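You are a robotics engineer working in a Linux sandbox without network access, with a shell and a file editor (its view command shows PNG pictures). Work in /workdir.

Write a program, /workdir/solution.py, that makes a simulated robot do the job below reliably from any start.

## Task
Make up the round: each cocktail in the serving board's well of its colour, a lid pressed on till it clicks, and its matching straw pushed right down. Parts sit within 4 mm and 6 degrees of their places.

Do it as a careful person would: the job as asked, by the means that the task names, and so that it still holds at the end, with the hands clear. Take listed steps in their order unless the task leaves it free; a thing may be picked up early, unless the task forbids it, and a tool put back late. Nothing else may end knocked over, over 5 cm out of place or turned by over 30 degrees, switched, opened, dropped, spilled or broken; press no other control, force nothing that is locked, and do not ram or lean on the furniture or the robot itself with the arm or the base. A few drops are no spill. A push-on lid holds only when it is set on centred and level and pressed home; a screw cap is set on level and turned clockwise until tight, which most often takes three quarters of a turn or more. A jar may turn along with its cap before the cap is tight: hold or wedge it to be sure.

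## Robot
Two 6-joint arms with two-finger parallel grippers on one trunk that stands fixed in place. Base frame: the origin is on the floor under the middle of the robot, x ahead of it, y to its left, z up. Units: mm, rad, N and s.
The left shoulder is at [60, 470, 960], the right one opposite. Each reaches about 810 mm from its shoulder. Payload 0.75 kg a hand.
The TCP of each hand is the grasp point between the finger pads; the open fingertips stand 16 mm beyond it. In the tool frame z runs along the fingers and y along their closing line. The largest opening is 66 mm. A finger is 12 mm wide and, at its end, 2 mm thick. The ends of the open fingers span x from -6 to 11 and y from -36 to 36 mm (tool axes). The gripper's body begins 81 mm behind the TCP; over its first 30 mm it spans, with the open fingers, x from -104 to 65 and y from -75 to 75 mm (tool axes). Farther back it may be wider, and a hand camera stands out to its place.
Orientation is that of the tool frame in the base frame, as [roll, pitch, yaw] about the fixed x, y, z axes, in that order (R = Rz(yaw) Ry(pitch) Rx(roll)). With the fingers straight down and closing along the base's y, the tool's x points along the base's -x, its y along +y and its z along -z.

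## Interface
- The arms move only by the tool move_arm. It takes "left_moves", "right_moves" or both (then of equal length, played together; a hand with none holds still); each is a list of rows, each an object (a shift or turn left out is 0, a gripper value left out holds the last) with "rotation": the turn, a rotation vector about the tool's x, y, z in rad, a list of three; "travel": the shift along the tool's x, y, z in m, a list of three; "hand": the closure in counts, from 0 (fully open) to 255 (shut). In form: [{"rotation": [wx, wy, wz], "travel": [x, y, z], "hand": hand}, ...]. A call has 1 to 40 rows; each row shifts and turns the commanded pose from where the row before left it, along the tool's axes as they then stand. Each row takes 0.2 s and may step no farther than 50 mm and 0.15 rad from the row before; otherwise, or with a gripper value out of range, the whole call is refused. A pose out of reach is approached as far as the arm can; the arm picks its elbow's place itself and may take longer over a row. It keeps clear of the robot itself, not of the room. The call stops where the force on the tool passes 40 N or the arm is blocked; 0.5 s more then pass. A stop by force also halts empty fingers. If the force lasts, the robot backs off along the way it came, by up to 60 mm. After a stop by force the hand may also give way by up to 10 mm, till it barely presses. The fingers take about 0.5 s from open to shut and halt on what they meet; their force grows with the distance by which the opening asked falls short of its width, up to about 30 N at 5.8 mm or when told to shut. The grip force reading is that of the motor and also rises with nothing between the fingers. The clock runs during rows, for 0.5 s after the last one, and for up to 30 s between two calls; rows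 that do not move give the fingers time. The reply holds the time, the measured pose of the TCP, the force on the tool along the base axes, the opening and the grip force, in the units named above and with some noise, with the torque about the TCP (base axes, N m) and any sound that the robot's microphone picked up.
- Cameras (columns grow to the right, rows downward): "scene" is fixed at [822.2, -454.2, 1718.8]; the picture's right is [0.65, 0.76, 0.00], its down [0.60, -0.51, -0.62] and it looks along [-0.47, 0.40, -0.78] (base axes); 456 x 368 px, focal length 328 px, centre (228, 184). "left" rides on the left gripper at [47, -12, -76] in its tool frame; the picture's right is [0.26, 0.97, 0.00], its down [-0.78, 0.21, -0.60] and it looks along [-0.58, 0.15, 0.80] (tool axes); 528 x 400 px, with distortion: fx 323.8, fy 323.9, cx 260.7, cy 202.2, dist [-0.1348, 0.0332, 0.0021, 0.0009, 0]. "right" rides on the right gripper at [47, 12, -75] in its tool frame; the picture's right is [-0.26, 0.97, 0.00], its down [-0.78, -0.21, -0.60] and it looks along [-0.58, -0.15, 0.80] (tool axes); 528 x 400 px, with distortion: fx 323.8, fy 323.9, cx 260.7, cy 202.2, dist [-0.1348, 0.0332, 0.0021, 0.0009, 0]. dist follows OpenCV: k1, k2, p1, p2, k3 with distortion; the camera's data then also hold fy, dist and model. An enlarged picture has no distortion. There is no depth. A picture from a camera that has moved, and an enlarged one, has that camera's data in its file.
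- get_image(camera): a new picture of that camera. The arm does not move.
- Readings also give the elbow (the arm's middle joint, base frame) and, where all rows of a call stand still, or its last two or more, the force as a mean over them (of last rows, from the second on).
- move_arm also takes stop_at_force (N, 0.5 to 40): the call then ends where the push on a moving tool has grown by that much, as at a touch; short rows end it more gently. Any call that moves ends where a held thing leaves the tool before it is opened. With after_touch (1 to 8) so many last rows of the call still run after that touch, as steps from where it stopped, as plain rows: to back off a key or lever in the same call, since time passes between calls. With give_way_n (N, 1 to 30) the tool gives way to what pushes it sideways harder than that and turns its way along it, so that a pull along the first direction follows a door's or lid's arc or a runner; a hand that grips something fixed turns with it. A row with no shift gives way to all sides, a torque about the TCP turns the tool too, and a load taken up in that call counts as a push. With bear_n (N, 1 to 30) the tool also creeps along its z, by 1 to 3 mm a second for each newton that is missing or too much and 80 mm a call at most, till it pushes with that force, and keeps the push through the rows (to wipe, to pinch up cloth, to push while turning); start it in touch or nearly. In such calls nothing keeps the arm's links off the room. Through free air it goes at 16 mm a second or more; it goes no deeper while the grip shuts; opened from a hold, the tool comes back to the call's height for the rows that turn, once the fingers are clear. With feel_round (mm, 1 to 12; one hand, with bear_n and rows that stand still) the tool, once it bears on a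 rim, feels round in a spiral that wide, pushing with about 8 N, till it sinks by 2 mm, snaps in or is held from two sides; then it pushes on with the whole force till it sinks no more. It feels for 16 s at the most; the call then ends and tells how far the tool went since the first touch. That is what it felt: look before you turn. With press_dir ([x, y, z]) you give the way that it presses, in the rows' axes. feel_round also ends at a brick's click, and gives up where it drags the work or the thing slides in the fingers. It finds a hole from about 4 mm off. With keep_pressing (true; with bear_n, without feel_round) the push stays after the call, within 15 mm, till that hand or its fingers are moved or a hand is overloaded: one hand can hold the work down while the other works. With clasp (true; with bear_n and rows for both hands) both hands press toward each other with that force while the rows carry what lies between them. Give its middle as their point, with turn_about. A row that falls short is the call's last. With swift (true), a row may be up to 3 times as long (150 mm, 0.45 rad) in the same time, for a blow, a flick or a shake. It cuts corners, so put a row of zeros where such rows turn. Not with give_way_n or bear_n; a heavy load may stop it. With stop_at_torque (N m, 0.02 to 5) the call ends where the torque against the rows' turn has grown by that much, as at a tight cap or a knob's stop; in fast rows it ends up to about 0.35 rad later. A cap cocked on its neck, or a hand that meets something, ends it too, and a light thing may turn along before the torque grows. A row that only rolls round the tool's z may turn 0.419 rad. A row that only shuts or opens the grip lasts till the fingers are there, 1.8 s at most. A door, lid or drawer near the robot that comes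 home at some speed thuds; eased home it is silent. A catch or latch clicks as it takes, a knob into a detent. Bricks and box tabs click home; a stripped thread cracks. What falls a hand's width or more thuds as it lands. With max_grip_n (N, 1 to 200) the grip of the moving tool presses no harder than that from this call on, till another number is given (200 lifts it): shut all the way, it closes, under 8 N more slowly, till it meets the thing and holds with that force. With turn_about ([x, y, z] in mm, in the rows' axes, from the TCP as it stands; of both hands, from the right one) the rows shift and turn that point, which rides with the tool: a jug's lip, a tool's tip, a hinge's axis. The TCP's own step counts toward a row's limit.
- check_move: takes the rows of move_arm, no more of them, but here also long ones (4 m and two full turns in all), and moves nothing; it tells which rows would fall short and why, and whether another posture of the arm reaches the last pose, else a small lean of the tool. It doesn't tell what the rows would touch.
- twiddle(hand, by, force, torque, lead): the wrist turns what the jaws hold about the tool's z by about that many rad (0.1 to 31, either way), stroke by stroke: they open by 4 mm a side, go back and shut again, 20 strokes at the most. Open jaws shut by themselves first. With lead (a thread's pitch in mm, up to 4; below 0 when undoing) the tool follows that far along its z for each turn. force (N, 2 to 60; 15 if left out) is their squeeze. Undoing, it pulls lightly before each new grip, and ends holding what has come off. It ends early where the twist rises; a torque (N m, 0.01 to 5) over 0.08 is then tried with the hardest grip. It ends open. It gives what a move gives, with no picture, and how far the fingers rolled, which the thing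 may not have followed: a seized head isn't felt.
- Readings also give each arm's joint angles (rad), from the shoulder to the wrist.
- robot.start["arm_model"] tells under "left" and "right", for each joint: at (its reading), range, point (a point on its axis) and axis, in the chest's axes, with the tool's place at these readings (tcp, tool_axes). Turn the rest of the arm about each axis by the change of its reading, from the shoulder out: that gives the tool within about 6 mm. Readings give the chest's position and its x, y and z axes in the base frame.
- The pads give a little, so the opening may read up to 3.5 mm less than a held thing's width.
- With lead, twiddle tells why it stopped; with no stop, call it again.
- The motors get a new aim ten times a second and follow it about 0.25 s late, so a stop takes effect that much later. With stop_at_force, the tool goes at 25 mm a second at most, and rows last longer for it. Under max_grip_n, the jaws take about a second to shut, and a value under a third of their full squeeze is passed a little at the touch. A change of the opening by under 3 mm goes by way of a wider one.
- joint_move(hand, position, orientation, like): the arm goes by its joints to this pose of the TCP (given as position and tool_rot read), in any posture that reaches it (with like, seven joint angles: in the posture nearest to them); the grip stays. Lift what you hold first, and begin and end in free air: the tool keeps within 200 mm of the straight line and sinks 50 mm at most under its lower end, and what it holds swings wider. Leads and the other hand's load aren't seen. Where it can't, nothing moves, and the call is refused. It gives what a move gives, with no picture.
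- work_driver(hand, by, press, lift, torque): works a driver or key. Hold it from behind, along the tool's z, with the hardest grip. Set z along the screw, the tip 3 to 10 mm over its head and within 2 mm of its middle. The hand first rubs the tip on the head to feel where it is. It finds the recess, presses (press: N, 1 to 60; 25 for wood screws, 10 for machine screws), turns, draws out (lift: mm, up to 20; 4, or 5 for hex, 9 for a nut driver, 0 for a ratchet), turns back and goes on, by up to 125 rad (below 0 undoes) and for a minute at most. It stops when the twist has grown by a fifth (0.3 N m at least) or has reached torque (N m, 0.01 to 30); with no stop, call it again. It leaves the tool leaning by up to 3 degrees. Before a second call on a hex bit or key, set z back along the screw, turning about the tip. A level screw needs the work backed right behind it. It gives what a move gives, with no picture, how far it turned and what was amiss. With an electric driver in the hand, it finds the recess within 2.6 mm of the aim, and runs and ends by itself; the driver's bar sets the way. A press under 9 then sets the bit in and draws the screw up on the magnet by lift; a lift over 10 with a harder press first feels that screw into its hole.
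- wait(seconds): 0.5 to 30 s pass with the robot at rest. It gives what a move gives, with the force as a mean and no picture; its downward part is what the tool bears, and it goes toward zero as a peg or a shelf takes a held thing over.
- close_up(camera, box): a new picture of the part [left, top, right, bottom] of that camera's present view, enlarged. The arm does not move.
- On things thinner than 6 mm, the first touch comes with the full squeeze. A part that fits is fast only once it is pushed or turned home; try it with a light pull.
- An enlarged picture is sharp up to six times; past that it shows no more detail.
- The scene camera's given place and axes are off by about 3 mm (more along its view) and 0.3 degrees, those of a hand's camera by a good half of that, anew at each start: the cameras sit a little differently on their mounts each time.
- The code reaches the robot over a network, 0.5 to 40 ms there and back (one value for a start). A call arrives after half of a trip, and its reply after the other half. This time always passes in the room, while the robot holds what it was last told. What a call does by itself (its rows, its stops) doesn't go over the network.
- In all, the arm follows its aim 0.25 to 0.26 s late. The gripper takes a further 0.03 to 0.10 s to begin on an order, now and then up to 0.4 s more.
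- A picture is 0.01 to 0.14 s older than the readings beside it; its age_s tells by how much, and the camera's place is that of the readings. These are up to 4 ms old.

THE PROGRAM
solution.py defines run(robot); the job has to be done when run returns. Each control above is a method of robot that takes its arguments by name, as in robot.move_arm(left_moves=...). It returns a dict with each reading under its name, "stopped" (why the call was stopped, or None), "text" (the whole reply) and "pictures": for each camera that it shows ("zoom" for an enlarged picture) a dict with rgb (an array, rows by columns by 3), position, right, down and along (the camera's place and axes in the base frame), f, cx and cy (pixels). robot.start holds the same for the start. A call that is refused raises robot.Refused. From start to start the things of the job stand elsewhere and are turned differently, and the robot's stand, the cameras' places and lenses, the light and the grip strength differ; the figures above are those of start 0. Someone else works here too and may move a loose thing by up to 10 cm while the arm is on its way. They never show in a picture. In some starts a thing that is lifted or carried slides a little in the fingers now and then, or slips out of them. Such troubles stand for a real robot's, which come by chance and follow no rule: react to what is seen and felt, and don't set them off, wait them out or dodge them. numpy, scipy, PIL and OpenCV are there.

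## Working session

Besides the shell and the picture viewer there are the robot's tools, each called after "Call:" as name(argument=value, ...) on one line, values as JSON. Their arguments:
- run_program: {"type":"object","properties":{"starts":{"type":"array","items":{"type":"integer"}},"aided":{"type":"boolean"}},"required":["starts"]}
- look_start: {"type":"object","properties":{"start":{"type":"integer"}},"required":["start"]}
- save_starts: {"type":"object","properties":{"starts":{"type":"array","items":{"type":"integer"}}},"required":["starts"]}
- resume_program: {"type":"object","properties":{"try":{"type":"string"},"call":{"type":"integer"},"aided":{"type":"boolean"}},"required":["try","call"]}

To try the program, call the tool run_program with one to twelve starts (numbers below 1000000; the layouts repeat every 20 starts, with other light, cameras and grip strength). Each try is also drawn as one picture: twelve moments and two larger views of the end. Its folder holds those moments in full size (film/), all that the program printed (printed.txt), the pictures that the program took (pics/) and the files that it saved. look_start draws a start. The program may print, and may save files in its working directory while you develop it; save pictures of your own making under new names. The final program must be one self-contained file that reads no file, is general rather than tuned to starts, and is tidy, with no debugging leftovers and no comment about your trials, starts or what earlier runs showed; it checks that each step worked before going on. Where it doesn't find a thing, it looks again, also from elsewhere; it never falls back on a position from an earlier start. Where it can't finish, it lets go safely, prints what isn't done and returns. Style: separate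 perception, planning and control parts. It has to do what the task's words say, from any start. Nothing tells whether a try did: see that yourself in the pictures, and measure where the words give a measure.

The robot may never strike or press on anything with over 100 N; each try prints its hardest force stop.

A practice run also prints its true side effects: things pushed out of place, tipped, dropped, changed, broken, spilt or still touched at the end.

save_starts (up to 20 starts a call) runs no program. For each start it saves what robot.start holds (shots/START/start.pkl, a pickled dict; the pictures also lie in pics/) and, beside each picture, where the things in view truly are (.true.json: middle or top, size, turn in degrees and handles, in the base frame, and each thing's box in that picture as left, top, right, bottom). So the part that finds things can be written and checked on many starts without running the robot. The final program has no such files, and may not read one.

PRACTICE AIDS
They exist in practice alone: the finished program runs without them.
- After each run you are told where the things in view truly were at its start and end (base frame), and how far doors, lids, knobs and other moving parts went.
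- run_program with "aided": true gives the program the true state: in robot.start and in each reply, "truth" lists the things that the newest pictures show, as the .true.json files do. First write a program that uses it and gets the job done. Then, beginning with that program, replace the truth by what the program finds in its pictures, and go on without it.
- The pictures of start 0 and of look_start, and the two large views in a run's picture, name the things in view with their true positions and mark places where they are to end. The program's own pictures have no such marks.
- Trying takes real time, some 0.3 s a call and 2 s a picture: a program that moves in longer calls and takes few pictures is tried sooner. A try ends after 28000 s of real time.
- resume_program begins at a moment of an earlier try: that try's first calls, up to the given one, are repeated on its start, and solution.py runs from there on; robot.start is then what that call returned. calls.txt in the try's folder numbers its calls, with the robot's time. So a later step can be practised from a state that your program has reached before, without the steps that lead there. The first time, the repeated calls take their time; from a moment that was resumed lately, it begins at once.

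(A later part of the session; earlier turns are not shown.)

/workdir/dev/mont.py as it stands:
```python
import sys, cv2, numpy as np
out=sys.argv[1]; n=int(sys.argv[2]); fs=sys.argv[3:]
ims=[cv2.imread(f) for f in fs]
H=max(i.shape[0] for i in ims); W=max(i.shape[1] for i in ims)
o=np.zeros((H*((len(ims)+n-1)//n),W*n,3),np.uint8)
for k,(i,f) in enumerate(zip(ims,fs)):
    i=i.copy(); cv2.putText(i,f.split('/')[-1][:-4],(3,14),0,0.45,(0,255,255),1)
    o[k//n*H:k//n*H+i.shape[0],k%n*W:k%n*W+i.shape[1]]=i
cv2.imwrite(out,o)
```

```bash
cd /workdir; cat src/h_job.py dev/debug.py dev/util.py
```

```text
# ======================================================================================
# The job
# ======================================================================================


class Job:
    PATIENCE = 14

    def __init__(self, robot):
        self.hands = {side: Hand(robot.start, side) for side in SIDES}
        self.arms = {hand: Arm(robot, self.hands, side) for side, hand in self.hands.items()}
        self.cameras = Cameras(robot, self.hands)
        self.world = World(self.cameras)
        self.planner = Planner(self.world)
        self.sighted = set()
        self.clicked = set()
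        self.in_hand = {}

    # ---------------------------------------------------------------- state of the round

    def seated(self, colour):
        cup, board = self.world.cups[colour], self.world.board
        return cup in self.world.things and cup.carrier is board and well_place(board, colour).holds(cup)

    def lid_on(self, colour):
        """The lid that has clicked onto a colour's cup, if any."""
        cup = self.world.cups[colour]
        return next((lid for lid in self.clicked if lid in self.world.things and lid.carrier is cup), None)

    def straw_in(self, colour):
        straw, lid = self.world.straws[colour], self.lid_on(colour)
        return bool(lid) and straw in self.world.things and straw.carrier is lid and straw_place(lid).holds(straw)

    def undone(self):
        steps = (("cocktail is not in its well", self.seated), ("cocktail has no lid pressed on", self.lid_on),
                 ("straw is not pushed down", self.straw_in))
        return [f"the {colour} {text}" for text, done in steps for colour in COLOURS if not done(colour)]

    def wanted(self):
        """Step by step, what is left to do: lists of (things that would serve, place, stations)."""
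        world, board = self.world, self.world.board
        present = [cup for cup in world.cups.values() if cup in world.things]
        empty = [place for place in (well_place(board, colour, False) for colour in COLOURS)
                 if all(place.miss(cup)[0] > 40 for cup in present)]
        yield [([cup], well_place(board, cup.colour), empty) for cup in present if not self.seated(cup.colour)]

        loose = [lid for lid in world.lids if lid in world.things and lid not in self.clicked]
        bare = [colour for colour in board.order if self.seated(colour) and not self.lid_on(colour)]
        bridges = [Place(board, (board.well(a) + board.well(b)) / 2 + UP * CUP_HEIGHT)
                   for a, b in zip(board.order, board.order[1:]) if a in bare and b in bare]
        near = [lid for lid in loose if lid.carrier is not None]
        yield [(near or loose, lid_place(world.cups[colour]), [] if near else bridges) for colour in bare]

        meetings = [Place(None, board.pose.apply([x, -20, 150])) for x in (-90, -30, 30, 90)]
        yield [([world.straws[colour]], straw_place(self.lid_on(colour)), meetings) for colour in COLOURS
               if self.lid_on(colour) and world.straws[colour] in world.things and not self.straw_in(colour)]

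    def next_errand(self):
        """The next errand of the earliest open step; places far from the things' side come first."""
        for step in self.wanted():
            middle = np.mean([thing.pose.pos for things, _, _ in step for thing in things] or [UP], 0)
            side = min(self.hands.values(), key=lambda hand: norm(hand.linkage.base.pos - middle)).linkage.base.pos
            for things, place, stations in sorted(step, key=lambda want: -norm(want[1].pose.pos - side)):
                errand = cheapest(self.planner.bring(thing, place, stations) for thing in things)
                if errand.cost < math.inf:
                    return errand, place
        return None, None

    # ---------------------------------------------------------------- looking

    def travel(self, hand, goal, **options):
        self.arms[hand].move(*self.planner.route(hand, goal), **options)

    def go_to_post(self, hand):
        post = self.planner.posts[hand.side]
        if norm(hand.pose.pos - post.pos) > 25:
            self.arms[hand].open_to(FULL_GAP)
            self.travel(hand, post)
        self.planner.expect(hand, post)

    def hand_view(self, hand):
        """A picture from a hand, or None as long as it is not known where that hand truly is."""
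        view = self.cameras.take(hand.side)
        if hand in self.sighted or self.world.sight_hand(view):
            self.sighted.add(hand)
            return view
        return None

    def survey(self):
        """Finds the things from the scene camera, and with the hands' cameras those that it misses."""
        for hand in sorted(self.hands.values(), key=lambda hand: abs(hand.pose.pos[1])):
            self.planner.expect(self.planner.other(hand), self.planner.other(hand).pose)
            self.travel(hand, self.planner.rest(hand), pace=22 if hand in self.in_hand else 32)
        views = self.cameras.tiles()
        self.world.survey(views)
        if len(self.sighted) < 2:
            self.world.reconcile(views + [view for view in map(self.hand_view, self.hands.values()) if view])
        for hand in self.hands.values():
            lookouts = [] if hand in self.in_hand else self.planner.lookouts(hand)
            for pose in lookouts:
                if self.world.missing or hand not in self.sighted:
                    self.travel(hand, pose)
                    view = self.hand_view(hand)
                    if view and self.world.look([view], []):
                        self.world.survey([view])
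            self.travel(hand, self.planner.rest(hand))
        if self.world.board not in self.world.things or len(self.sighted) < 2:
            raise Trouble("the serving board was not found")
        self.planner.choose_posts()

    def watch(self, thing, place, cameras):
        """Measures a thing and its place in close-ups."""
        ends = np.array([place.pose.apply(UP * place.depth), thing.pose.pos, thing.pose.apply(UP * thing.height)])
        centre, radius = (ends.min(0) + ends.max(0)) / 2, norm(np.ptp(ends, axis=0)) / 2 + 45
        views = [self.cameras.enlarge(name, centre, radius) if name not in self.hands
                 or norm(self.hands[name].pose.pos - centre) > 170 else self.cameras.take(name) for name in cameras]
        if not self.world.look(views, [thing] + [place.carrier] * (place.carrier is not None)):
            raise Trouble(f"the {thing} or its place is not where it should be")

    # ---------------------------------------------------------------- handling

    def pick(self, errand):
        hand, thing, hold, arm = errand.hand, errand.thing, errand.hold, self.arms[errand.hand]
        grasp = thing.pose.inverse() @ errand.tool
        arm.open_to(hold.opening)
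        self.travel(hand, backed_off(errand.tool))
        for distance, level in ((STANDOFF, 1.5), (0.0, 1.0)):
            if not self.world.look([self.cameras.take(hand.side)], [thing]):
                raise Trouble(f"the {thing} is not where it was")
            if distance:
                arm.settle(backed_off(thing.pose @ grasp), level, 3.0, 1.5 * DEG)
                arm.move(thing.pose @ grasp, pace=14)
        arm.settle(thing.pose @ grasp, level, 2.0, 1.5 * DEG)
        arm.open_to(0)
        if not hold.width - 5 < hand.gap < hold.width + 4:
            raise Trouble(f"the {thing} was not gripped")
        giver = self.arms.get(thing.carrier)
        origin = self.in_hand.pop(giver.hand)[1] if giver else Place(
            thing.carrier, thing.seat.pos, 0.0 if thing.carrier is None else LIFT - 10)
        thing.put(thing.pose, hand, HELD)
        self.in_hand[hand] = errand, origin
        if giver:
            giver.open_to(hold.opening)
            giver.move(backed_off(giver.hand.pose, 1.5 * STANDOFF), pace=14)
            self.go_to_post(giver.hand)
        elif not errand.place.guides(thing):
            arm.move(hand.pose.moved(UP * LIFT), pace=14)

    def check_grip(self, errand):
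        if errand.hand.gap < errand.hold.width / 2:
            raise Trouble(f"the {errand.thing} slipped out of the fingers")

    def line_up(self, errand, place):
        """Brings the held thing right over its place. Returns the tool pose for any height over it."""
        hand, thing, arm = errand.hand, errand.thing, self.arms[errand.hand]
        pose = thing.pose if place.guides(thing) else self.planner.delivery(hand, thing, place, errand.hold)
        if pose is None:
            raise Trouble(f"the {arm} cannot bring the {thing} to its place")

        def tool(height):
            spin = rotation(turn_between(pose.axis, place.pose.axis)) @ pose.rot
            return Pose(place.pose.apply(UP * height), spin) @ thing.seat.inverse()

        if place.guides(thing):
            return tool
        arm.move(*self.planner.route(hand, tool(place.entry + 5))[:-1], pace=22 if isinstance(thing, Cup) else 32)
        for _ in range(5):
            self.check_grip(errand)
            self.watch(thing, place, ("scene", self.planner.other(hand).side, hand.side))
            aside, above = place.miss(thing)
            close = aside < 3 and above < place.entry + 8 and norm(thing.pose.axis - place.pose.axis) < 2 * DEG
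            if not close:
                arm.move(tool(max(above, place.entry)), tool(place.entry + 2), pace=14)
            arm.settle(tool(place.entry), *((0.8, 2.5) if close else (1.5, 3.0, 1.2 * DEG)))
            if close:
                return tool
        raise Trouble(f"the {thing} could not be lined up")

    def sink(self, errand, place, tool):
        """Lowers the lined-up thing and presses it home; tells whether it got there."""
        thing, arm, short_by = errand.thing, self.arms[errand.hand], errand.hold.short_by
        arm.sounds = ""
        for height in [h for h in (place.depth - 14, place.depth / 2) if h > short_by + 15] + [short_by + 3]:
            if height < place.miss(thing)[1]:
                arm.move(tool(height), pace=9)
                if place.miss(thing)[1] > height + 9:
                    return False
        if short_by:
            return True
        click = place.final and isinstance(thing, Lid)
        for force in (2.0, 4.0, 6.0, 9.0) + (13.0, 18.0) * click:
            arm.press(force)
            if ("snap" in arm.sounds and force > 2) if click else place.miss(thing)[1] < 1.2 and force >= 4 * place.final:
                break
        home = "snap" in arm.sounds if click else place.miss(thing)[1] < 3.5
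        arm.press(0.0)
        if click and home:
            self.clicked.add(thing)
        return home

    def deliver(self, errand, place):
        hand, thing, arm = errand.hand, errand.thing, self.arms[errand.hand]
        for _ in range(3):
            tool = self.line_up(errand, place)
            if self.sink(errand, place, tool):
                break
            arm.move(tool(place.entry + 5), pace=9)
        else:
            raise Trouble(f"the {thing} does not go home")
        self.check_grip(errand)
        arm.open_to(errand.hold.opening)
        del self.in_hand[hand]
        thing.put(thing.pose, place.carrier, SEATED if place.carrier else STANDING)
        arm.move(backed_off(hand.pose), pace=14)
        if errand.hold.short_by:
            thing.put(place.pose, place.carrier, SEATED)
        self.watch(thing, place, (self.planner.other(hand).side, hand.side))

    def hand_over(self, errand, place):
        """Holds a straw out for the other hand, which takes it lower down. Returns that hand's errand."""
        giver, straw = errand.hand, errand.thing
        pose = self.planner.delivery(giver, straw, errand.place, errand.hold)
        if pose is None:
            raise Trouble(f"the {straw} cannot be handed over")
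        self.travel(giver, pose @ straw.seat.inverse())
        self.check_grip(errand)
        self.watch(straw, errand.place, ("scene", *SIDES))
        self.planner.expect(giver, giver.pose, errand.hold.opening)
        onward = self.planner.taking_over(self.planner.other(giver), straw, place)
        if onward.cost == math.inf:
            raise Trouble(f"the {straw} cannot be taken over")
        self.pick(onward)
        return onward

    def run_errand(self, errand, place):
        self.go_to_post(self.planner.other(errand.hand))
        if errand.hand not in self.in_hand:
            self.pick(errand)
        if errand.place.carrier is None:
            errand = self.hand_over(errand, place)
        self.deliver(errand, errand.place)

    # ---------------------------------------------------------------- the whole

    def regroup(self):
        """After a trouble: takes stock of what the hands hold, and frees the empty ones."""
        for hand, arm in self.arms.items():
            arm.press(0.0)
            errand, _ = self.in_hand.get(hand, (None, None))
            if errand and hand.gap < errand.hold.width / 2:
                del self.in_hand[hand]
                self.world.lose(errand.thing)
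                errand.thing.put(errand.thing.pose, None, STANDING)
            if hand not in self.in_hand and hand.pose.pos[2] < TABLE_Z + 200:
                arm.open_to(max(hand.gap + 12, 30) if hand.gap < 45 else FULL_GAP)
                arm.move(backed_off(hand.pose, STANDOFF / 2), pace=14)

    def make_round(self):
        self.survey()
        for _ in range(40):
            errand, place = self.next_errand()
            if errand is None:
                break
            self.run_errand(errand, place)
        self.survey()


def run(robot):
    job = Job(robot)
    job.make_round()
    for line in job.undone():
        print("Not done:", line)


# ---- development hooks (not part of the final program)
import time as _t, pickle as _p
np.set_printoptions(precision=1,suppress=True,linewidth=200)
_S={'n':0,'truth':None,'clock':0,'log':open('log.txt','w'),'pics':0}
def _log(*a): print(f"{_S['clock']:6.1f}",*a,file=_S['log'],flush=True)
def _draw(fit,view):
    im=view.rgb.copy()
    for s in fit.sights([view]):
        m,c=s.measure(3)
        for p,a,b in zip(s.pixels,m,c):
            cv2.circle(im,tuple(int(v*16) for v in p-8/16),12,(0,255,0) if abs(a)<1.5 and b>.3 else (255,0,255),-1,cv2.LINE_AA,4)
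    return im
def _save(fit,views):
    H=max(v.rgb.shape[0] for v in views)
    im=np.hstack([np.pad(_draw(fit,v),((0,H-v.rgb.shape[0]),(0,0),(0,0))) for v in views])
    cv2.imwrite(f"f{_S['n']:03}.jpg",im[...,::-1],[1,88]);_S['n']+=1
def _tr(t):
    c=t.pose.apply(UP*t.height/2);o=f"{t} {c} ln{t.pose.lean/DEG:.1f}"
    key={Cup:f'{t.colour} cocktail',Lid:'cup lid',Straw:f'{t.colour} straw',Board:'serving board',Stand:'straw stand'}[type(t)]
    x=[x for x in _S['truth'] or [] if x['name']==key]
    if x:x=min(x,key=lambda x:norm(c-x['centre']));o+=f" T{x['centre']-c}/{x['tilt']}"
    return o
def _wrap(cls,name,after):
    f=getattr(cls,name)
    def g(self,*a,**k):
        r=f(self,*a,**k);after(self,r,*a,**k);return r
    setattr(cls,name,g)
def _before(cls,name,before):
    f=getattr(cls,name)
    def g(self,*a,**k):
        before(self,*a,**k);return f(self,*a,**k)
    setattr(cls,name,g)
def _look(w,r,views,wanted):
    f=w.fit(views);_log(f" look f{_S['n']}",'ok' if r else 'FAILED',*[_tr(t)+' m'+','.join('%.2f/%d'%f.match([t],[v]) for v in views) for t in wanted]);_save(f,views)
_wrap(World,'look',_look)
def _survey(w,r,views):
    f=w.fit(views);_log(f" survey f{_S['n']} missing",[str(t) for t in w.missing],' '.join('%.2f'%f.match([t])[0] for t in w.things));_save(f,views)
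_wrap(World,'survey',_survey);_wrap(World,'reconcile',_survey)
_wrap(World,'sight_hand',lambda w,r,v:(_log(f" sight f{_S['n']}",r,v.mount.side,v.mount.read.step_to(v.mount.pose)*[1,1,1,57,57,57],'%.2f/%d'%w.fit([v]).match()),_save(w.fit([v]),[v])))
_before(Job,'pick',lambda j,e:_log('PICK',e.hand.side,e.thing,f'cost {e.cost:.1f} tilt {180-e.tool.lean/DEG:.0f} az {azimuth_of(e.tool)/DEG:.0f} h {e.hold.height}','to',e.place.carrier,e.place.pose.pos,e.place.final))
_before(Job,'sink',lambda j,e,p,t:_log('  sink from',p.pose.local(e.thing.pose.pos),'gap',e.hand.gap))
_wrap(Job,'sink',lambda j,r,e,p,t:_log('  sunk',r,p.pose.local(e.thing.pose.pos),j.arms[e.hand].sounds))
_wrap(Job,'deliver',lambda j,r,e,p:_log('  placed',p.pose.local(e.thing.pose.pos),'holds',p.holds(e.thing)))
_wrap(Arm,'press',lambda a,r,f:_log(f'   press {f}',a.hand.pose.pos,a.force))
_ti=Trouble.__init__
def _tinit(self,*a): Exception.__init__(self,*a);_log('TROUBLE',*a)
Trouble.__init__=_tinit
class _Robot:
    def __init__(s,r): s.r=r;s.start=r.start;s.Refused=r.Refused
    def __getattr__(s,name):
        def g(**k):
            r=getattr(s.r,name)(**k)
            if r.get('truth') and r.get('pictures'):_S['truth']=r['truth']
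            _S['clock']=r.get('clock',_S['clock']);_S['pics']+=bool(r.get('pictures'))
            x=[l for l in r['text'].split('\n') if l.strip() and not l.startswith(('clock','left','right','chest'))] if name=='move_arm' else []
            if x:_log('   TEXT',x)
            return r
        return g
_run=run
def run(robot):
    t=_t.time();c=_t.process_time()
    try:_run(_Robot(robot))
    finally:_log(f"END real {_t.time()-t:.0f} cpu {_t.process_time()-c:.0f} pics {_S['pics']}")
import sys,pickle,json;sys.path.insert(0,'/workdir/dev')
from sol import *
np.set_printoptions(precision=1,suppress=True,linewidth=220)
def rd(r,s): return Pose(r[s+'_position'],Rotation.from_euler('xyz',r[s+'_tool_rot']).as_matrix())
def draw(fit,view,k=2,things=None):
    im=cv2.resize(view.rgb,None,fx=k,fy=k,interpolation=cv2.INTER_CUBIC)
    for s in fit.sights([view],things):
        m,c=s.measure(3)
        for p,a,b in zip(s.pixels,m,c):
            cv2.circle(im,tuple(int(v*16) for v in p*k-.5),int(16*max(1,k*.6)),(0,255,0) if abs(a)<1.2 and b>.3 else (255,0,255),-1,cv2.LINE_AA,4)
    return im
def mont(ims,n,f='view/a.png'):
    H=max(i.shape[0] for i in ims); W=max(i.shape[1] for i in ims)
    o=np.zeros((H*((len(ims)+n-1)//n),W*n,3),np.uint8)
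    for k,i in enumerate(ims): o[k//n*H:k//n*H+i.shape[0],k%n*W:k%n*W+i.shape[1]]=i
    cv2.imwrite('/workdir/'+f,o[...,::-1])
def true_things(T):
    out=[]
    for t in T:
        n=t['name']
        if 'size' not in t: continue
        p=Pose(np.array(t['centre'])-[0,0,t['size'][2]/2],rotation([0,0,t['yaw']*DEG]))
        if n=='serving board': out.append(Board(p,('teal','yellow','red','purple')))
        elif n=='straw stand': out.append(Stand(p))
        elif n=='cup lid': out.append(Lid(p))
        elif n.endswith('cocktail'): out.append(Cup(p,n.split()[0]))
        elif n.endswith(' straw'): out.append(Straw(p,n.split()[0]))
    return out
def finger_balls(pose,gap=66):
    b=[]
    for s in(-1,1):
        for z in np.arange(12,-85,-6.):
            t=3+(16-z)*.14
            for x in (-1,1): b.append([2.5+x*(4+(16-z)*.06),s*(gap/2+t*.9),z,t+2])
    b=np.array(b);b[:,:3]=pose.apply(b[:,:3]);return b
```

```bash
cd /workdir; tail -32 runs/011_start0/log.txt | cut -c1-260; echo; tail -42 runs/011_start1/log.txt | cut -c1-260
```

```text
 250.8  look f33 ok lid [483.6   1.8 946.4] ln0.1 T[-3.6  5.2 -0.4]/0 m0.94/131,0.90/127 board [469.9   1.7 863.8] ln0.0 T[-2.9  5.3  0.2]/0 m0.90/39,0.96/70
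 250.8   placed [ 2.5 -0.4  0.5] holds False
 256.6 PICK right lid cost 3.4 tilt 35 az 58 h 20.0 to purple cup [ 487.2 -128.1  928.2] True
 261.5  look f34 ok lid [483.6   2.  946.4] ln0.1 T[-3.6  5.  -0.4]/0 m0.90/132
 264.7  look f35 ok lid [484.1   2.5 946.5] ln0.2 T[-3.1  5.5 -0.5]/0 m0.88/115
 273.0  look f36 ok lid [ 489.4 -126.3  982.3] ln0.7 T[-2.4  5.3 -0.3]/1 m0.84/87,0.64/101,0.79/97 purple cup [ 487.4 -128.4  894.5] ln0.1 T[-2.4  5.4  0.5]/0 m0.95/56,0.93/106,0.92/13
 276.4  look f37 ok lid [ 487.3 -129.   953.7] ln0.2 T[-2.3  5.  -0.7]/0 m0.88/89,0.69/100,0.79/98 purple cup [ 487.3 -128.4  894.4] ln0.2 T[-2.3  5.4  0.6]/0 m0.79/14,0.87/53,0.69/13
 279.2   sink from [ 0.1 -0.8 11.9] gap 17.3
 281.3    press 2.0 [ 483.2 -130.3  957.8] [0.7 0.2 3.8]
 282.4    TEXT ['heard: snap']
 282.4    press 4.0 [ 483.  -130.2  956.9] [2.7 1.5 5. ]
 283.8    press 0.0 [ 483.1 -130.2  956.9] [-0.2 -0.2  1.6]
 283.8   sunk True [-0.8 -0.   0.8] snap
 286.6  look f38 ok lid [ 487.  -128.5  940.4] ln0.2 T[-3.   5.5 -0.4]/0 m0.98/131,0.88/129 purple cup [ 487.1 -128.8  894.4] ln0.1 T[-3.1  5.8  0.6]/0 m0.83/18,1.00/3
 286.6   placed [-0.   0.3  0.6] holds True
 293.4 PICK left lid cost 4.0 tilt 35 az 13 h 20.0 to red cup [481.7 -40.6 928.2] True
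 299.7  look f39 ok lid [533.1 325.8 862.1] ln0.0 T[-4.1  4.2 -0.1]/0 m0.88/136
 303.6  look f40 ok lid [533.3 326.  862.1] ln0.0 T[-4.3  4.  -0.1]/0 m0.83/115
 315.2  look f41 ok lid [488.9 -41.1 974.2] ln0.2 T[-2.9  5.1 -0.2]/0 m0.84/111,0.78/96,0.94/101 red cup [481.9 -40.8 894.7] ln0.2 T[-2.9  5.8  0.3]/0 m0.80/49,0.84/89,0.17/6
 318.8  look f42 ok lid [481.7 -41.7 954.6] ln0.8 T[-2.7  5.7 -0.6]/1 m0.79/111,0.77/99,0.98/101 red cup [481.7 -40.8 894.6] ln0.3 T[-2.7  5.8  0.4]/0 m0.47/17,0.81/48,1.00/6
 323.6   sink from [ 0.3  0.5 10.6] gap 17.3
 325.6    press 2.0 [480.2 -41.8 964.6] [  9.1 -11.2   2.2]
 326.8    press 4.0 [480.2 -41.8 964.7] [ 7.1 -8.9  1.9]
 327.9    press 6.0 [480.6 -41.4 964.2] [ 7.7 -9.5  4.2]
 329.2    press 9.0 [481.1 -39.1 963.3] [ 4.7 -5.8  4.5]
 330.6    TEXT ['heard: snap']
 330.6    press 13.0 [479.6 -37.3 959.7] [ 4.  -4.2  4.8]
 332.7    press 0.0 [480.8 -38.6 963.7] [-2.2  3.2 -5. ]
 332.7   sunk True [-0.3  1.2  5.5] snap
 335.6  look f43 FAILED lid [481.8 -40.6 946.3] ln0.3 T[-0.8  4.6 -6.3]/0 m0.06/132,0.09/127 red cup [481.7 -40.8 894.6] ln0.3 T[-0.7  4.8  0.4]/0 m0.00/18,0.00/1
 335.6 TROUBLE the lid or its place is not where it should be
 335.6 END real 435 cpu 56 pics 86

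  77.8  look f9 ok yellow cup [ 421.8 -459.2  889. ] ln0.0 T[ 0.2  2.2 -0. ]/0 m0.95/120
  80.0  look f10 ok yellow cup [ 422.1 -459.2  889. ] ln0.0 T[-0.1  2.2 -0. ]/0 m0.87/126
  91.7  look f11 ok yellow cup [493.  -62.3 986.1] ln0.2 T[-1.   2.3  0.9]/0 m0.95/74,0.92/71,0.97/97 board [ 479.5 -107.2  863.7] ln0.0 T[-0.5  2.2  0.3]/0 m0.97/186,1.00/213,0.95/19
  95.8  look f12 ok yellow cup [491.2 -63.2 924. ] ln0.4 T[-1.2  2.2 -0. ]/0 m0.99/75,0.88/68,0.95/98 board [ 479.5 -107.1  863.7] ln0.0 T[-0.5  2.1  0.3]/0 m0.96/116,0.98/131,0.98/56
  97.6   sink from [-0.5  0.1 28.1] gap 52.1
 100.2    press 2.0 [492.6 -64.1 910.5] [1.9 1.9 4.1]
 101.3    press 4.0 [492.4 -64.1 910.5] [-1.7 -1.5  3.5]
 102.7    press 0.0 [492.2 -64.2 910.4] [-3.8 -3.1  0.7]
 102.7   sunk True [-0.2 -0.7 -0. ] 
 105.5  look f13 ok yellow cup [491.4 -64.8 894.4] ln0.1 T[-0.4  1.8  0.6]/0 m0.87/84,0.92/106 board [ 479.5 -107.1  863.7] ln0.0 T[-0.5  2.1  0.3]/0 m0.98/142,0.92/84
 105.5   placed [ 0.1 -0.5 -0.3] holds True
 105.5 PICK right red cup cost 0.0 tilt 25 az 2 h 52.0 to board [ 490.1 -150.3  855.7] True
 111.2  look f14 ok red cup [ 521.7 -450.3  889. ] ln0.0 T[-0.7  2.3  0. ]/0 m0.96/118
 114.1  look f15 ok red cup [ 521.6 -450.2  889. ] ln0.0 T[-0.6  2.2  0. ]/0 m0.87/121
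 124.8  look f16 ok red cup [ 492.3 -150.5  988. ] ln0.6 T[-1.3  2.5  1. ]/1 m0.95/82,0.96/70,0.97/100 board [ 479.5 -107.1  863.7] ln0.0 T[-0.5  2.1  0.3]/0 m0.98/190,0.99/142,0.97/34
 128.8  look f17 ok red cup [ 489.2 -149.8  922.3] ln0.5 T[-1.2  1.8  0.7]/1 m0.94/82,0.90/68,0.92/99 board [ 479.6 -107.1  863.7] ln0.0 T[-0.6  2.1  0.3]/0 m0.94/107,0.93/101,0.96/47
 134.4   sink from [ 1.6  1.2 29.5] gap 51.8
 137.0    press 2.0 [ 490.8 -152.   912.2] [1.5 1.  1.9]
 138.1    press 4.0 [ 490.2 -152.1  910. ] [0.4 0.  2.7]
 139.4    press 0.0 [ 490.5 -151.8  910.2] [0.9 0.  0.6]
 139.4   sunk True [-1.  -1.7  0. ] 
 142.3  look f18 ok red cup [ 489.7 -151.9  894.6] ln0.1 T[-0.7  1.9  0.4]/0 m0.92/93,0.93/106 board [ 479.4 -107.3  863.7] ln0.0 T[-1.4  1.3  0.3]/0 m0.97/112,0.97/91
 142.3   placed [-0.2 -1.3 -0.2] holds True
 142.3 PICK right purple cup cost 0.1 tilt 25 az 21 h 52.0 to board [ 488.6 -236.6  855.7] True
 146.2  look f19 ok purple cup [ 393.7 -342.9  889. ] ln0.0 T[-0.7  2.9 -0. ]/0 m0.99/120
 149.3  look f20 ok purple cup [ 393.6 -342.9  889. ] ln0.0 T[-0.6  2.9 -0. ]/0 m0.91/124
 158.1  look f21 ok purple cup [ 489.8 -235.4  987.8] ln0.3 T[-0.8  2.4  0.2]/0 m0.98/83,0.93/68,0.97/96 board [ 479.2 -107.4  863.7] ln0.0 T[-1.2  1.4  0.3]/0 m0.94/123,0.95/74,0.89/36
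 164.8  look f22 ok purple cup [ 488.2 -236.7  921.1] ln0.2 T[-1.2  1.7  0.9]/0 m0.94/84,0.82/68,0.95/96 board [ 479.1 -107.4  863.7] ln0.0 T[-1.1  1.4  0.3]/0 m0.90/59,0.96/48,0.95/39
 169.5   sink from [-0.1  0.2 28.7] gap 51.8
 172.1    press 2.0 [ 487.6 -236.8  910.3] [-1.9 -1.2  0.5]
 173.2    press 4.0 [ 487.7 -237.   909.8] [1.  0.3 1.8]
 174.6    press 0.0 [ 487.7 -236.7  909.8] [-0.3 -0.3 -0.2]
 174.6   sunk True [-2.3 -0.6  0.4] 
 177.4  look f23 ok purple cup [ 486.  -237.   894.7] ln0.2 T[-1.   2.   0.3]/0 m0.89/96,0.97/106 board [ 478.8 -107.4  863.7] ln0.0 T[-0.8  1.4  0.3]/0 m0.96/54,0.85/82
 177.4   placed [-1.8 -0.2 -0.1] holds True
 177.4 PICK right lid cost 5.9 tilt 45 az 48 h 20.0 to purple cup [ 486.1 -237.1  928. ] True
 189.4  look f24 ok lid [429.6 127.1 862. ] ln0.0 T[-0.6  0.9 -0. ]/0 m0.91/129
 193.3  look f25 ok lid [429.7 127.1 862. ] ln0.0 T[-0.7  0.9 -0. ]/0 m0.86/118
 197.5  look f26 ok lid [431.  126.9 925.3] ln0.3 T[ 0.   1.1 -0.3]/0 m0.79/86,0.82/28,0.75/101 purple cup [ 486.  -237.1  894.7] ln0.0 T[-1.   2.1  0.3]/0 m0.93/106,0.00/0,0.00/0
 211.9  look f27 FAILED lid [ 486.4 -237.7  951.8] ln0.7 T[-1.4  2.7 -0.8]/1 m0.68/105,0.49/90,0.76/99 purple cup [ 486.  -237.1  894.7] ln0.0 T[ 11.  -19.9   0.3]/0 m0.24/25,0.06/47,0.14/14
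 211.9 TROUBLE the lid or its place is not where it should be
 211.9 END real 258 cpu 42 pics 54
```

```bash
cd /workdir; tail -25 runs/011_start1/calls.txt | cut -c1-300; echo; cat runs/011_start1/printed.txt | tail -5; python dev/mont.py view/a.png 1 runs/011_start1/f026.jpg runs/011_start1/f027.jpg; python dev/mont.py view/b.png 1 runs/011_start0/f042.jpg runs/011_start0/f043.jpg
```

```text
126 177.4 s move_arm
127 177.4 s close_up
128 177.5 s get_image
129 183.8 s move_arm
130 189.4 s move_arm
131 189.4 s get_image
132 190.7 s move_arm
133 191.6 s move_arm
134 193.3 s move_arm
135 193.4 s get_image
136 194.7 s move_arm
137 196.2 s move_arm
138 197.5 s move_arm
139 197.5 s close_up
140 197.5 s close_up
141 197.5 s close_up
142 207.3 s move_arm
143 208.2 s move_arm
144 209.1 s move_arm
145 210.1 s move_arm
146 211.0 s move_arm
147 211.9 s move_arm
148 211.9 s close_up
149 212.0 s close_up
150 212.0 s get_image

    self.watch(thing, place, ("scene", self.planner.other(hand).side, hand.side))
    ~~~~~~~~~~^^^^^^^^^^^^^^^^^^^^^^^^^^^^^^^^^^^^^^^^^^^^^^^^^^^^^^^^^^^^^^^^^^^
  File "solution.py", line 1626, in watch
    raise Trouble(f"the {thing} or its place is not where it should be")
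<run_path>.Trouble: the lid or its place is not where it should be
```

View /workdir/view/a.png

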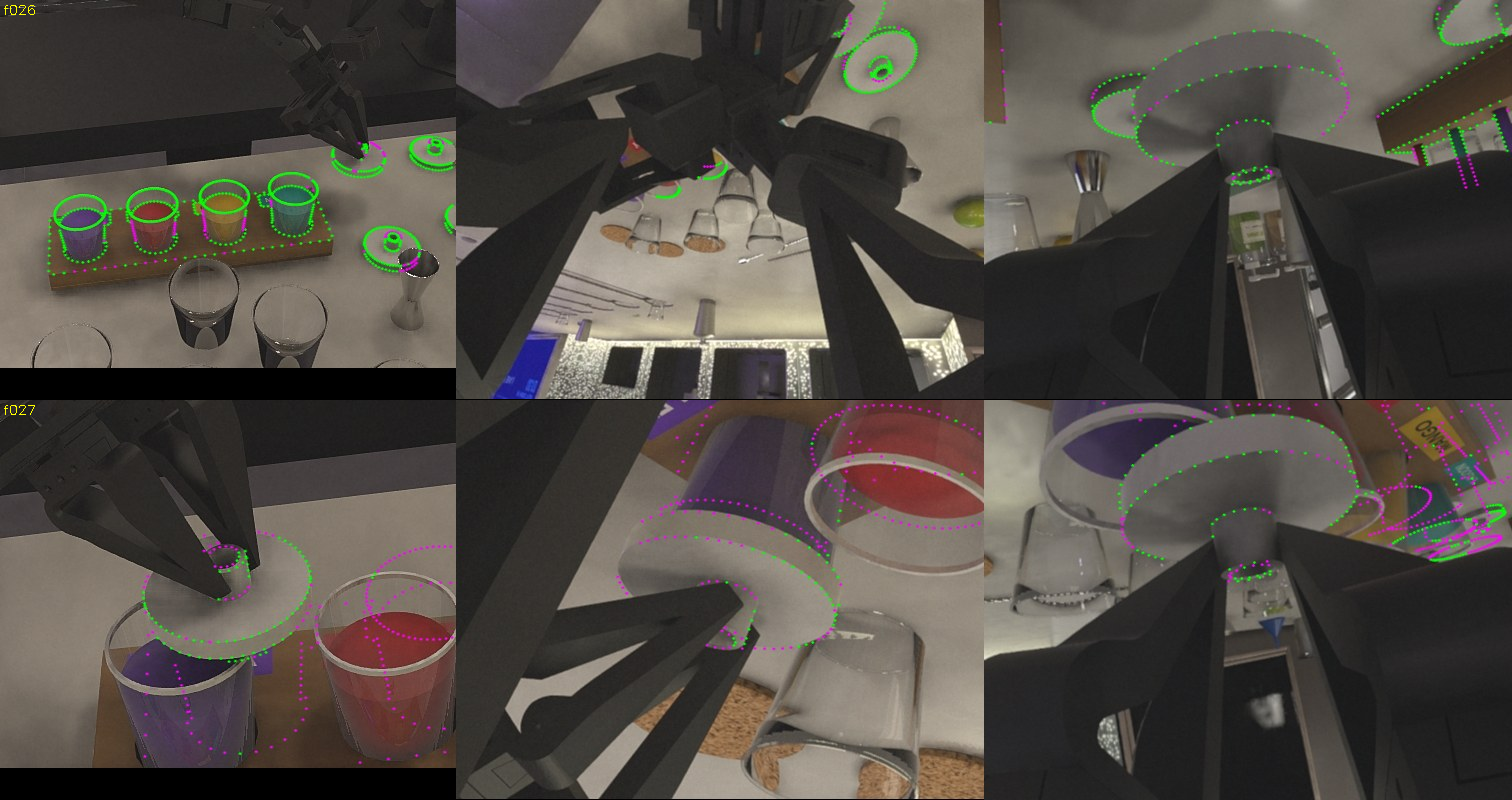

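```bash
cd /workdir; ls -l --time-style=full-iso runs/011_start0/{f000.jpg,log.txt,calls.txt} runs/011_start1/{f000.jpg,log.txt,calls.txt}; ls runs/011_start1 | grep -v jpg; head -c 1500 runs/011_start1/calls.txt; cat dev/pl.py
```

```text
-rw-r--r-- 1 agent agent   5143 1970-01-01 00:00:00.000000000 +0000 runs/011_start0/calls.txt
-rw-r--r-- 1 agent agent 147293 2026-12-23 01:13:58.489823119 +0000 runs/011_start0/f000.jpg
-rw-r--r-- 1 agent agent   9259 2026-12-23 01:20:57.805095515 +0000 runs/011_start0/log.txt
-rw-r--r-- 1 agent agent   3009 1970-01-01 00:00:00.000000000 +0000 runs/011_start1/calls.txt
-rw-r--r-- 1 agent agent 123737 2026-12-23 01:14:01.464538215 +0000 runs/011_start1/f000.jpg
-rw-r--r-- 1 agent agent   5464 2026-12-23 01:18:02.155140423 +0000 runs/011_start1/log.txt
calls.txt
film
film.png
log.txt
pics
printed.txt
solution.py
1 5.5 s move_arm
2 10.6 s move_arm
3 10.6 s close_up
4 10.6 s close_up
5 10.6 s close_up
6 10.7 s close_up
7 21.0 s get_image
8 24.2 s get_image
9 31.8 s move_arm
10 33.5 s move_arm
11 39.1 s move_arm
12 43.0 s move_arm
13 43.0 s get_image
14 44.2 s move_arm
15 45.1 s move_arm
16 46.8 s move_arm
17 46.9 s get_image
18 48.0 s move_arm
19 48.9 s move_arm
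20 50.6 s move_arm
21 52.1 s move_arm
22 58.5 s move_arm
23 58.5 s close_up
24 58.6 s close_up
25 58.6 s get_image
26 61.6 s move_arm
27 61.6 s close_up
28 61.6 s close_up
29 61.7 s get_image
30 63.3 s move_arm
31 64.8 s move_arm
32 66.0 s move_arm
33 67.1 s move_arm
34 68.4 s move_arm
35 69.5 s move_arm
36 71.2 s move_arm
37 71.3 s close_up
38 71.3 s get_image
39 77.8 s move_arm
40 77.8 s get_image
41 80.0 s move_arm
42 80.0 s get_image
43 81.1 s move_arm
44 82.1 s move_arm
45 83.2 s move_arm
46 84.7 s move_arm
47 91.7 s move_arm
48 91.7 s close_up
49 91.8 s close_up
50 91.8 s get_image
51 94.9 s move_arm
52 95.8 s move_arm
53 95.8 s close_up
54 95.8 s close_up
55 95.9 s get_image
56 97.6 s move_arm
57 99.1 s move_arm
58 100.2 s move_arm
59 101.3 s move_arm
60 102.7 s move_arm
61 103.8 s move_arm
62 105.5 s move_arm
63 105.5 s close_up
64 105.5 s get_image
65 111.2 s move_arm
66 111.3 s get_image
67 112.3 s move_arm
68 114.1 s move_arm
69 114.1 s get_image
70 115.2 s move_arm
71 116.1 s move_arm
72 117.7 s move_arm
73 119.2 s move_arm
74 124.8 s move_arm
75 124.9 s close_up
76 124.9 s close_up
77 124.9 s get_image
78 127.9 s mfrom util import *
import time,glob
def truth(k):
    T={}
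    for f in glob.glob(f'/workdir/shots/{k}/pics/*.true.json'):
        d=json.load(open(f))
        for t in (d if isinstance(d,list) else d.get('things',[])):
            if 'centre' in t: T[(t['name'],tuple(t['centre']))]=t
    return true_things(T.values())
if __name__=='__main__':
  for k in range(20):
    st=pickle.load(open(f'../shots/{k}/start.pkl','rb'));T=truth(k);t0=time.time()
    hands={s:Hand(st,s) for s in SIDES};P=Planner(T,hands,np.array(st['pictures']['scene']['position']))
    B=[t for t in T if isinstance(t,Board)][0];o=f'{k} '
    f=lambda c,tool:'--' if tool is None else f'{c:.0f}@{180-tool.lean/DEG:.0f}'
    cups={t.colour:t for t in T if isinstance(t,Cup)}
    for c in B.order:
        o+=f(*P.grip(hands['right'],cups[c],Pose(B.well(c)),HOLDS[Cup]))+' ';cups[c].pose=Pose(B.well(c))
    o+='| lids ';lids=[t for t in T if isinstance(t,Lid)]
    for c in B.order[::-1]:
        pl=Pose(B.well(c)+UP*71);r=[P.grip(hands['left'],l,pl,HOLDS[Lid]) for l in lids];i=int(np.argmin([x[0] for x in r]));o+=f(*r[i])+' ';lids.pop(i).pose=pl
    o+='| straws ';S={t.colour:t for t in T if isinstance(t,Straw)}
    for c in B.order[::-1]:
        if c not in S:continue
        pl=Pose(B.well(c)+UP*2);o+=f(*P.grip(hands['left'],S[c],pl,HOLDS[Straw]))+' ';S[c].pose=pl
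    print(o,*[P.post(hands[s],np.array([47,0,-76]),B).pos.round() for s in SIDES],f'{time.time()-t0:.0f}s')
```

View /workdir/view/b.png

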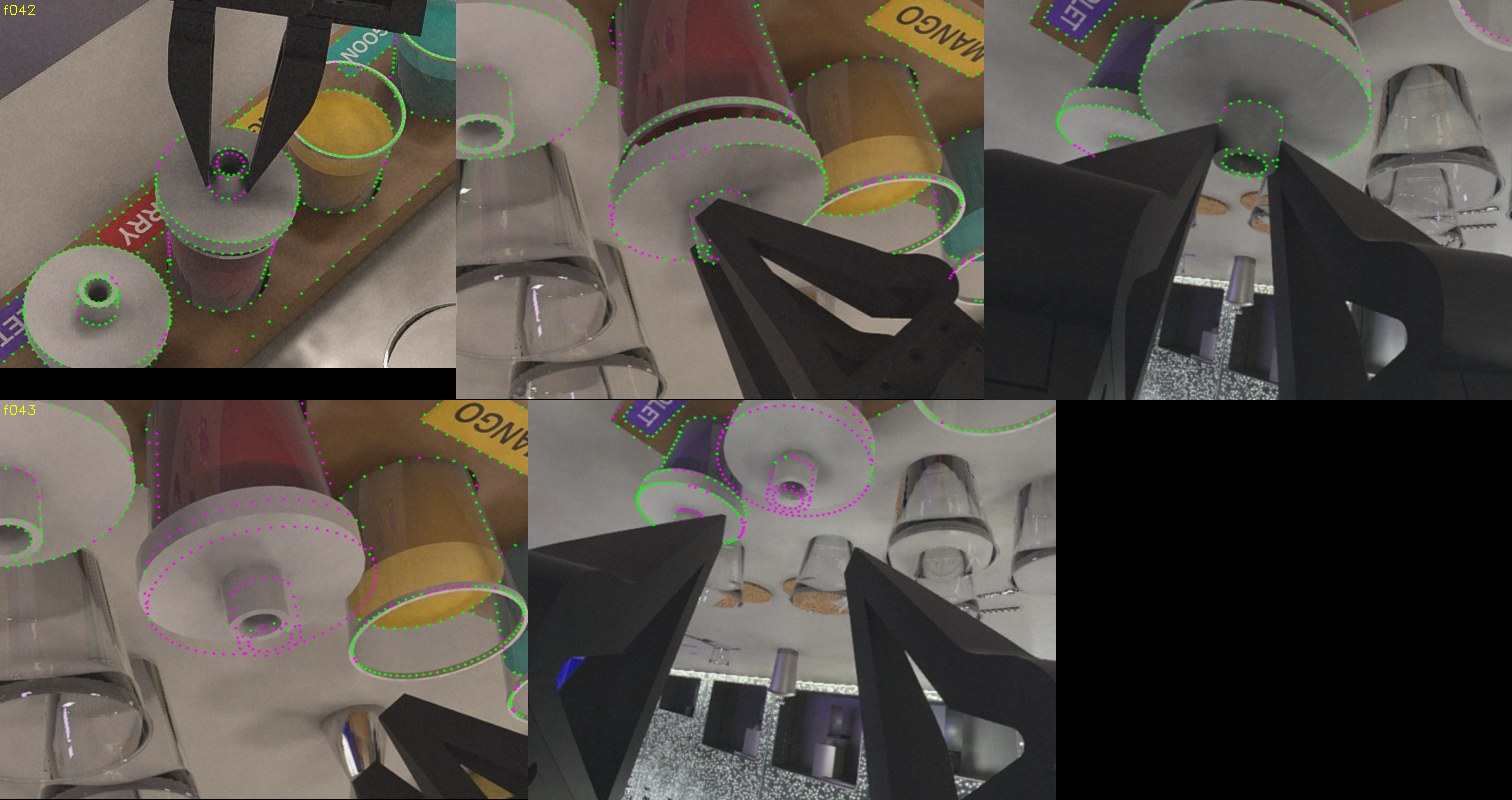

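```bash
cd /workdir; python - <<'E'
import json,glob
T={}
for f in glob.glob('shots/1/pics/*.true.json'):
    d=json.load(open(f))
    for t in (d if isinstance(d,list) else d.get('things',[])):
        T[(t['name'],tuple(t.get('centre',t.get('top',[]))))]=t
for t in T.values(): print({k:v for k,v in t.items() if k!='box'})
E
python - <<'E'
import pickle
s=pickle.load(open('/workdir/shots/1/start.pkl','rb'));print(s.keys());print(s['text'])
E
```

```text
{'name': 'serving board', 'centre': [479.0, -105.0, 864.0], 'size': [344.0, 100.0, 28.0], 'yaw': -91.0, 'tilt': 0, 'foot_top_z': [850.0, 878.0]}
{'name': 'teal cocktail', 'centre': [495.0, -325.0, 889.0], 'size': [60.0, 60.0, 78.0], 'yaw': -92.0, 'tilt': 0, 'foot_top_z': [850.0, 928.0]}
{'name': 'teal straw', 'centre': [430.0, 373.0, 926.0], 'size': [8.0, 8.0, 140.0], 'yaw': -76.0, 'tilt': 0, 'foot_top_z': [856.0, 996.0]}
{'name': 'yellow cocktail', 'centre': [422.0, -457.0, 889.0], 'size': [60.0, 60.0, 78.0], 'yaw': -69.0, 'tilt': 0, 'foot_top_z': [850.0, 928.0]}
{'name': 'yellow straw', 'centre': [364.0, 357.0, 926.0], 'size': [8.0, 8.0, 140.0], 'yaw': -76.0, 'tilt': 0, 'foot_top_z': [856.0, 996.0]}
{'name': 'red cocktail', 'centre': [521.0, -448.0, 889.0], 'size': [60.0, 60.0, 78.0], 'yaw': 75.0, 'tilt': 0, 'foot_top_z': [850.0, 928.0]}
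{'name': 'red straw', 'centre': [463.0, 381.0, 926.0], 'size': [8.0, 8.0, 140.0], 'yaw': -76.0, 'tilt': 0, 'foot_top_z': [856.0, 996.0]}
{'name': 'purple cocktail', 'centre': [393.0, -340.0, 889.0], 'size': [60.0, 60.0, 78.0], 'yaw': 122.0, 'tilt': 0, 'foot_top_z': [850.0, 928.0]}
{'name': 'purple straw', 'centre': [397.0, 365.0, 926.0], 'size': [8.0, 8.0, 140.0], 'yaw': -76.0, 'tilt': 0, 'foot_top_z': [856.0, 996.0]}
{'name': 'cup lid', 'centre': [429.0, 128.0, 862.0], 'size': [68.0, 68.0, 24.0], 'yaw': -87.0, 'tilt': 0, 'foot_top_z': [850.0, 874.0]}
{'name': 'cup lid', 'centre': [366.0, 275.0, 862.0], 'size': [68.0, 68.0, 24.0], 'yaw': -88.0, 'tilt': 0, 'foot_top_z': [850.0, 874.0]}
{'name': 'cup lid', 'centre': [538.0, 141.0, 862.0], 'size': [68.0, 68.0, 24.0], 'yaw': -161.0, 'tilt': 0, 'foot_top_z': [850.0, 874.0]}
{'name': 'cup lid', 'centre': [513.0, 262.0, 862.0], 'size': [68.0, 68.0, 24.0], 'yaw': -62.0, 'tilt': 0, 'foot_top_z': [850.0, 874.0]}
{'name': 'straw stand', 'centre': [414.0, 369.0, 870.0], 'size': [144.0, 44.0, 40.0], 'yaw': 14.0, 'tilt': 0, 'foot_top_z': [850.0, 890.0]}
{'name': 'jigger', 'centre': [640.0, 120.0, 894.0], 'size': [44.0, 42.0, 88.0], 'yaw': -90.0, 'tilt': 0, 'foot_top_z': [850.0, 938.0]}
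{'name': 'plastic cup', 'centre': [615.0, -110.0, 887.0], 'size': [76.0, 76.0, 74.0], 'yaw': 30.0, 'tilt': 0, 'foot_top_z': [850.0, 924.0]}
dict_keys(['stopped', 'text', 'clock', 'left_position', 'left_tool_rot', 'left_ft_force', 'left_moment', 'left_finger_gap', 'left_grip_force', 'left_joint angles', 'left_elbow', 'right_position', 'right_tool_rot', 'right_ft_force', 'right_moment', 'right_finger_gap', 'right_grip_force', 'right_joint angles', 'right_elbow', 'chest position', 'chest axes', 'pictures', 'arm_model'])
clock: 0.0
left_position: [306.9, 176.1, 1067.4]
left_tool_rot: [3.13, -0.009, 3.14]
left_ft_force: [0.1, 0.1, 0.2]
left_moment: [0.04, 0.02, 0.0]
left_finger_gap: 66.0
left_grip_force: 0.0
left_joint angles: [0.873, 0.093, 0.0, 1.431, 0.0, 1.634, 0.869]
left_elbow: [115.9, 403.0, 1253.0]
right_position: [273.8, -90.9, 1067.0]
right_tool_rot: [-3.128, -0.005, -3.138]
right_ft_force: [-0.3, 0.2, -0.4]
right_moment: [0.0, 0.0, -0.02]
right_finger_gap: 66.0
right_grip_force: 0.0
right_joint angles: [1.058, 0.281, 0.0, 1.175, -0.002, 1.702, 1.054]
right_elbow: [129.1, -348.0, 1231.9]
chest position: [0.1, 0.0, 960.0]
chest axes: [[1.0, -0.0002, 0.0], [0.0002, 1.0, 0.0], [0.0, 0.0, 1.0]]
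```

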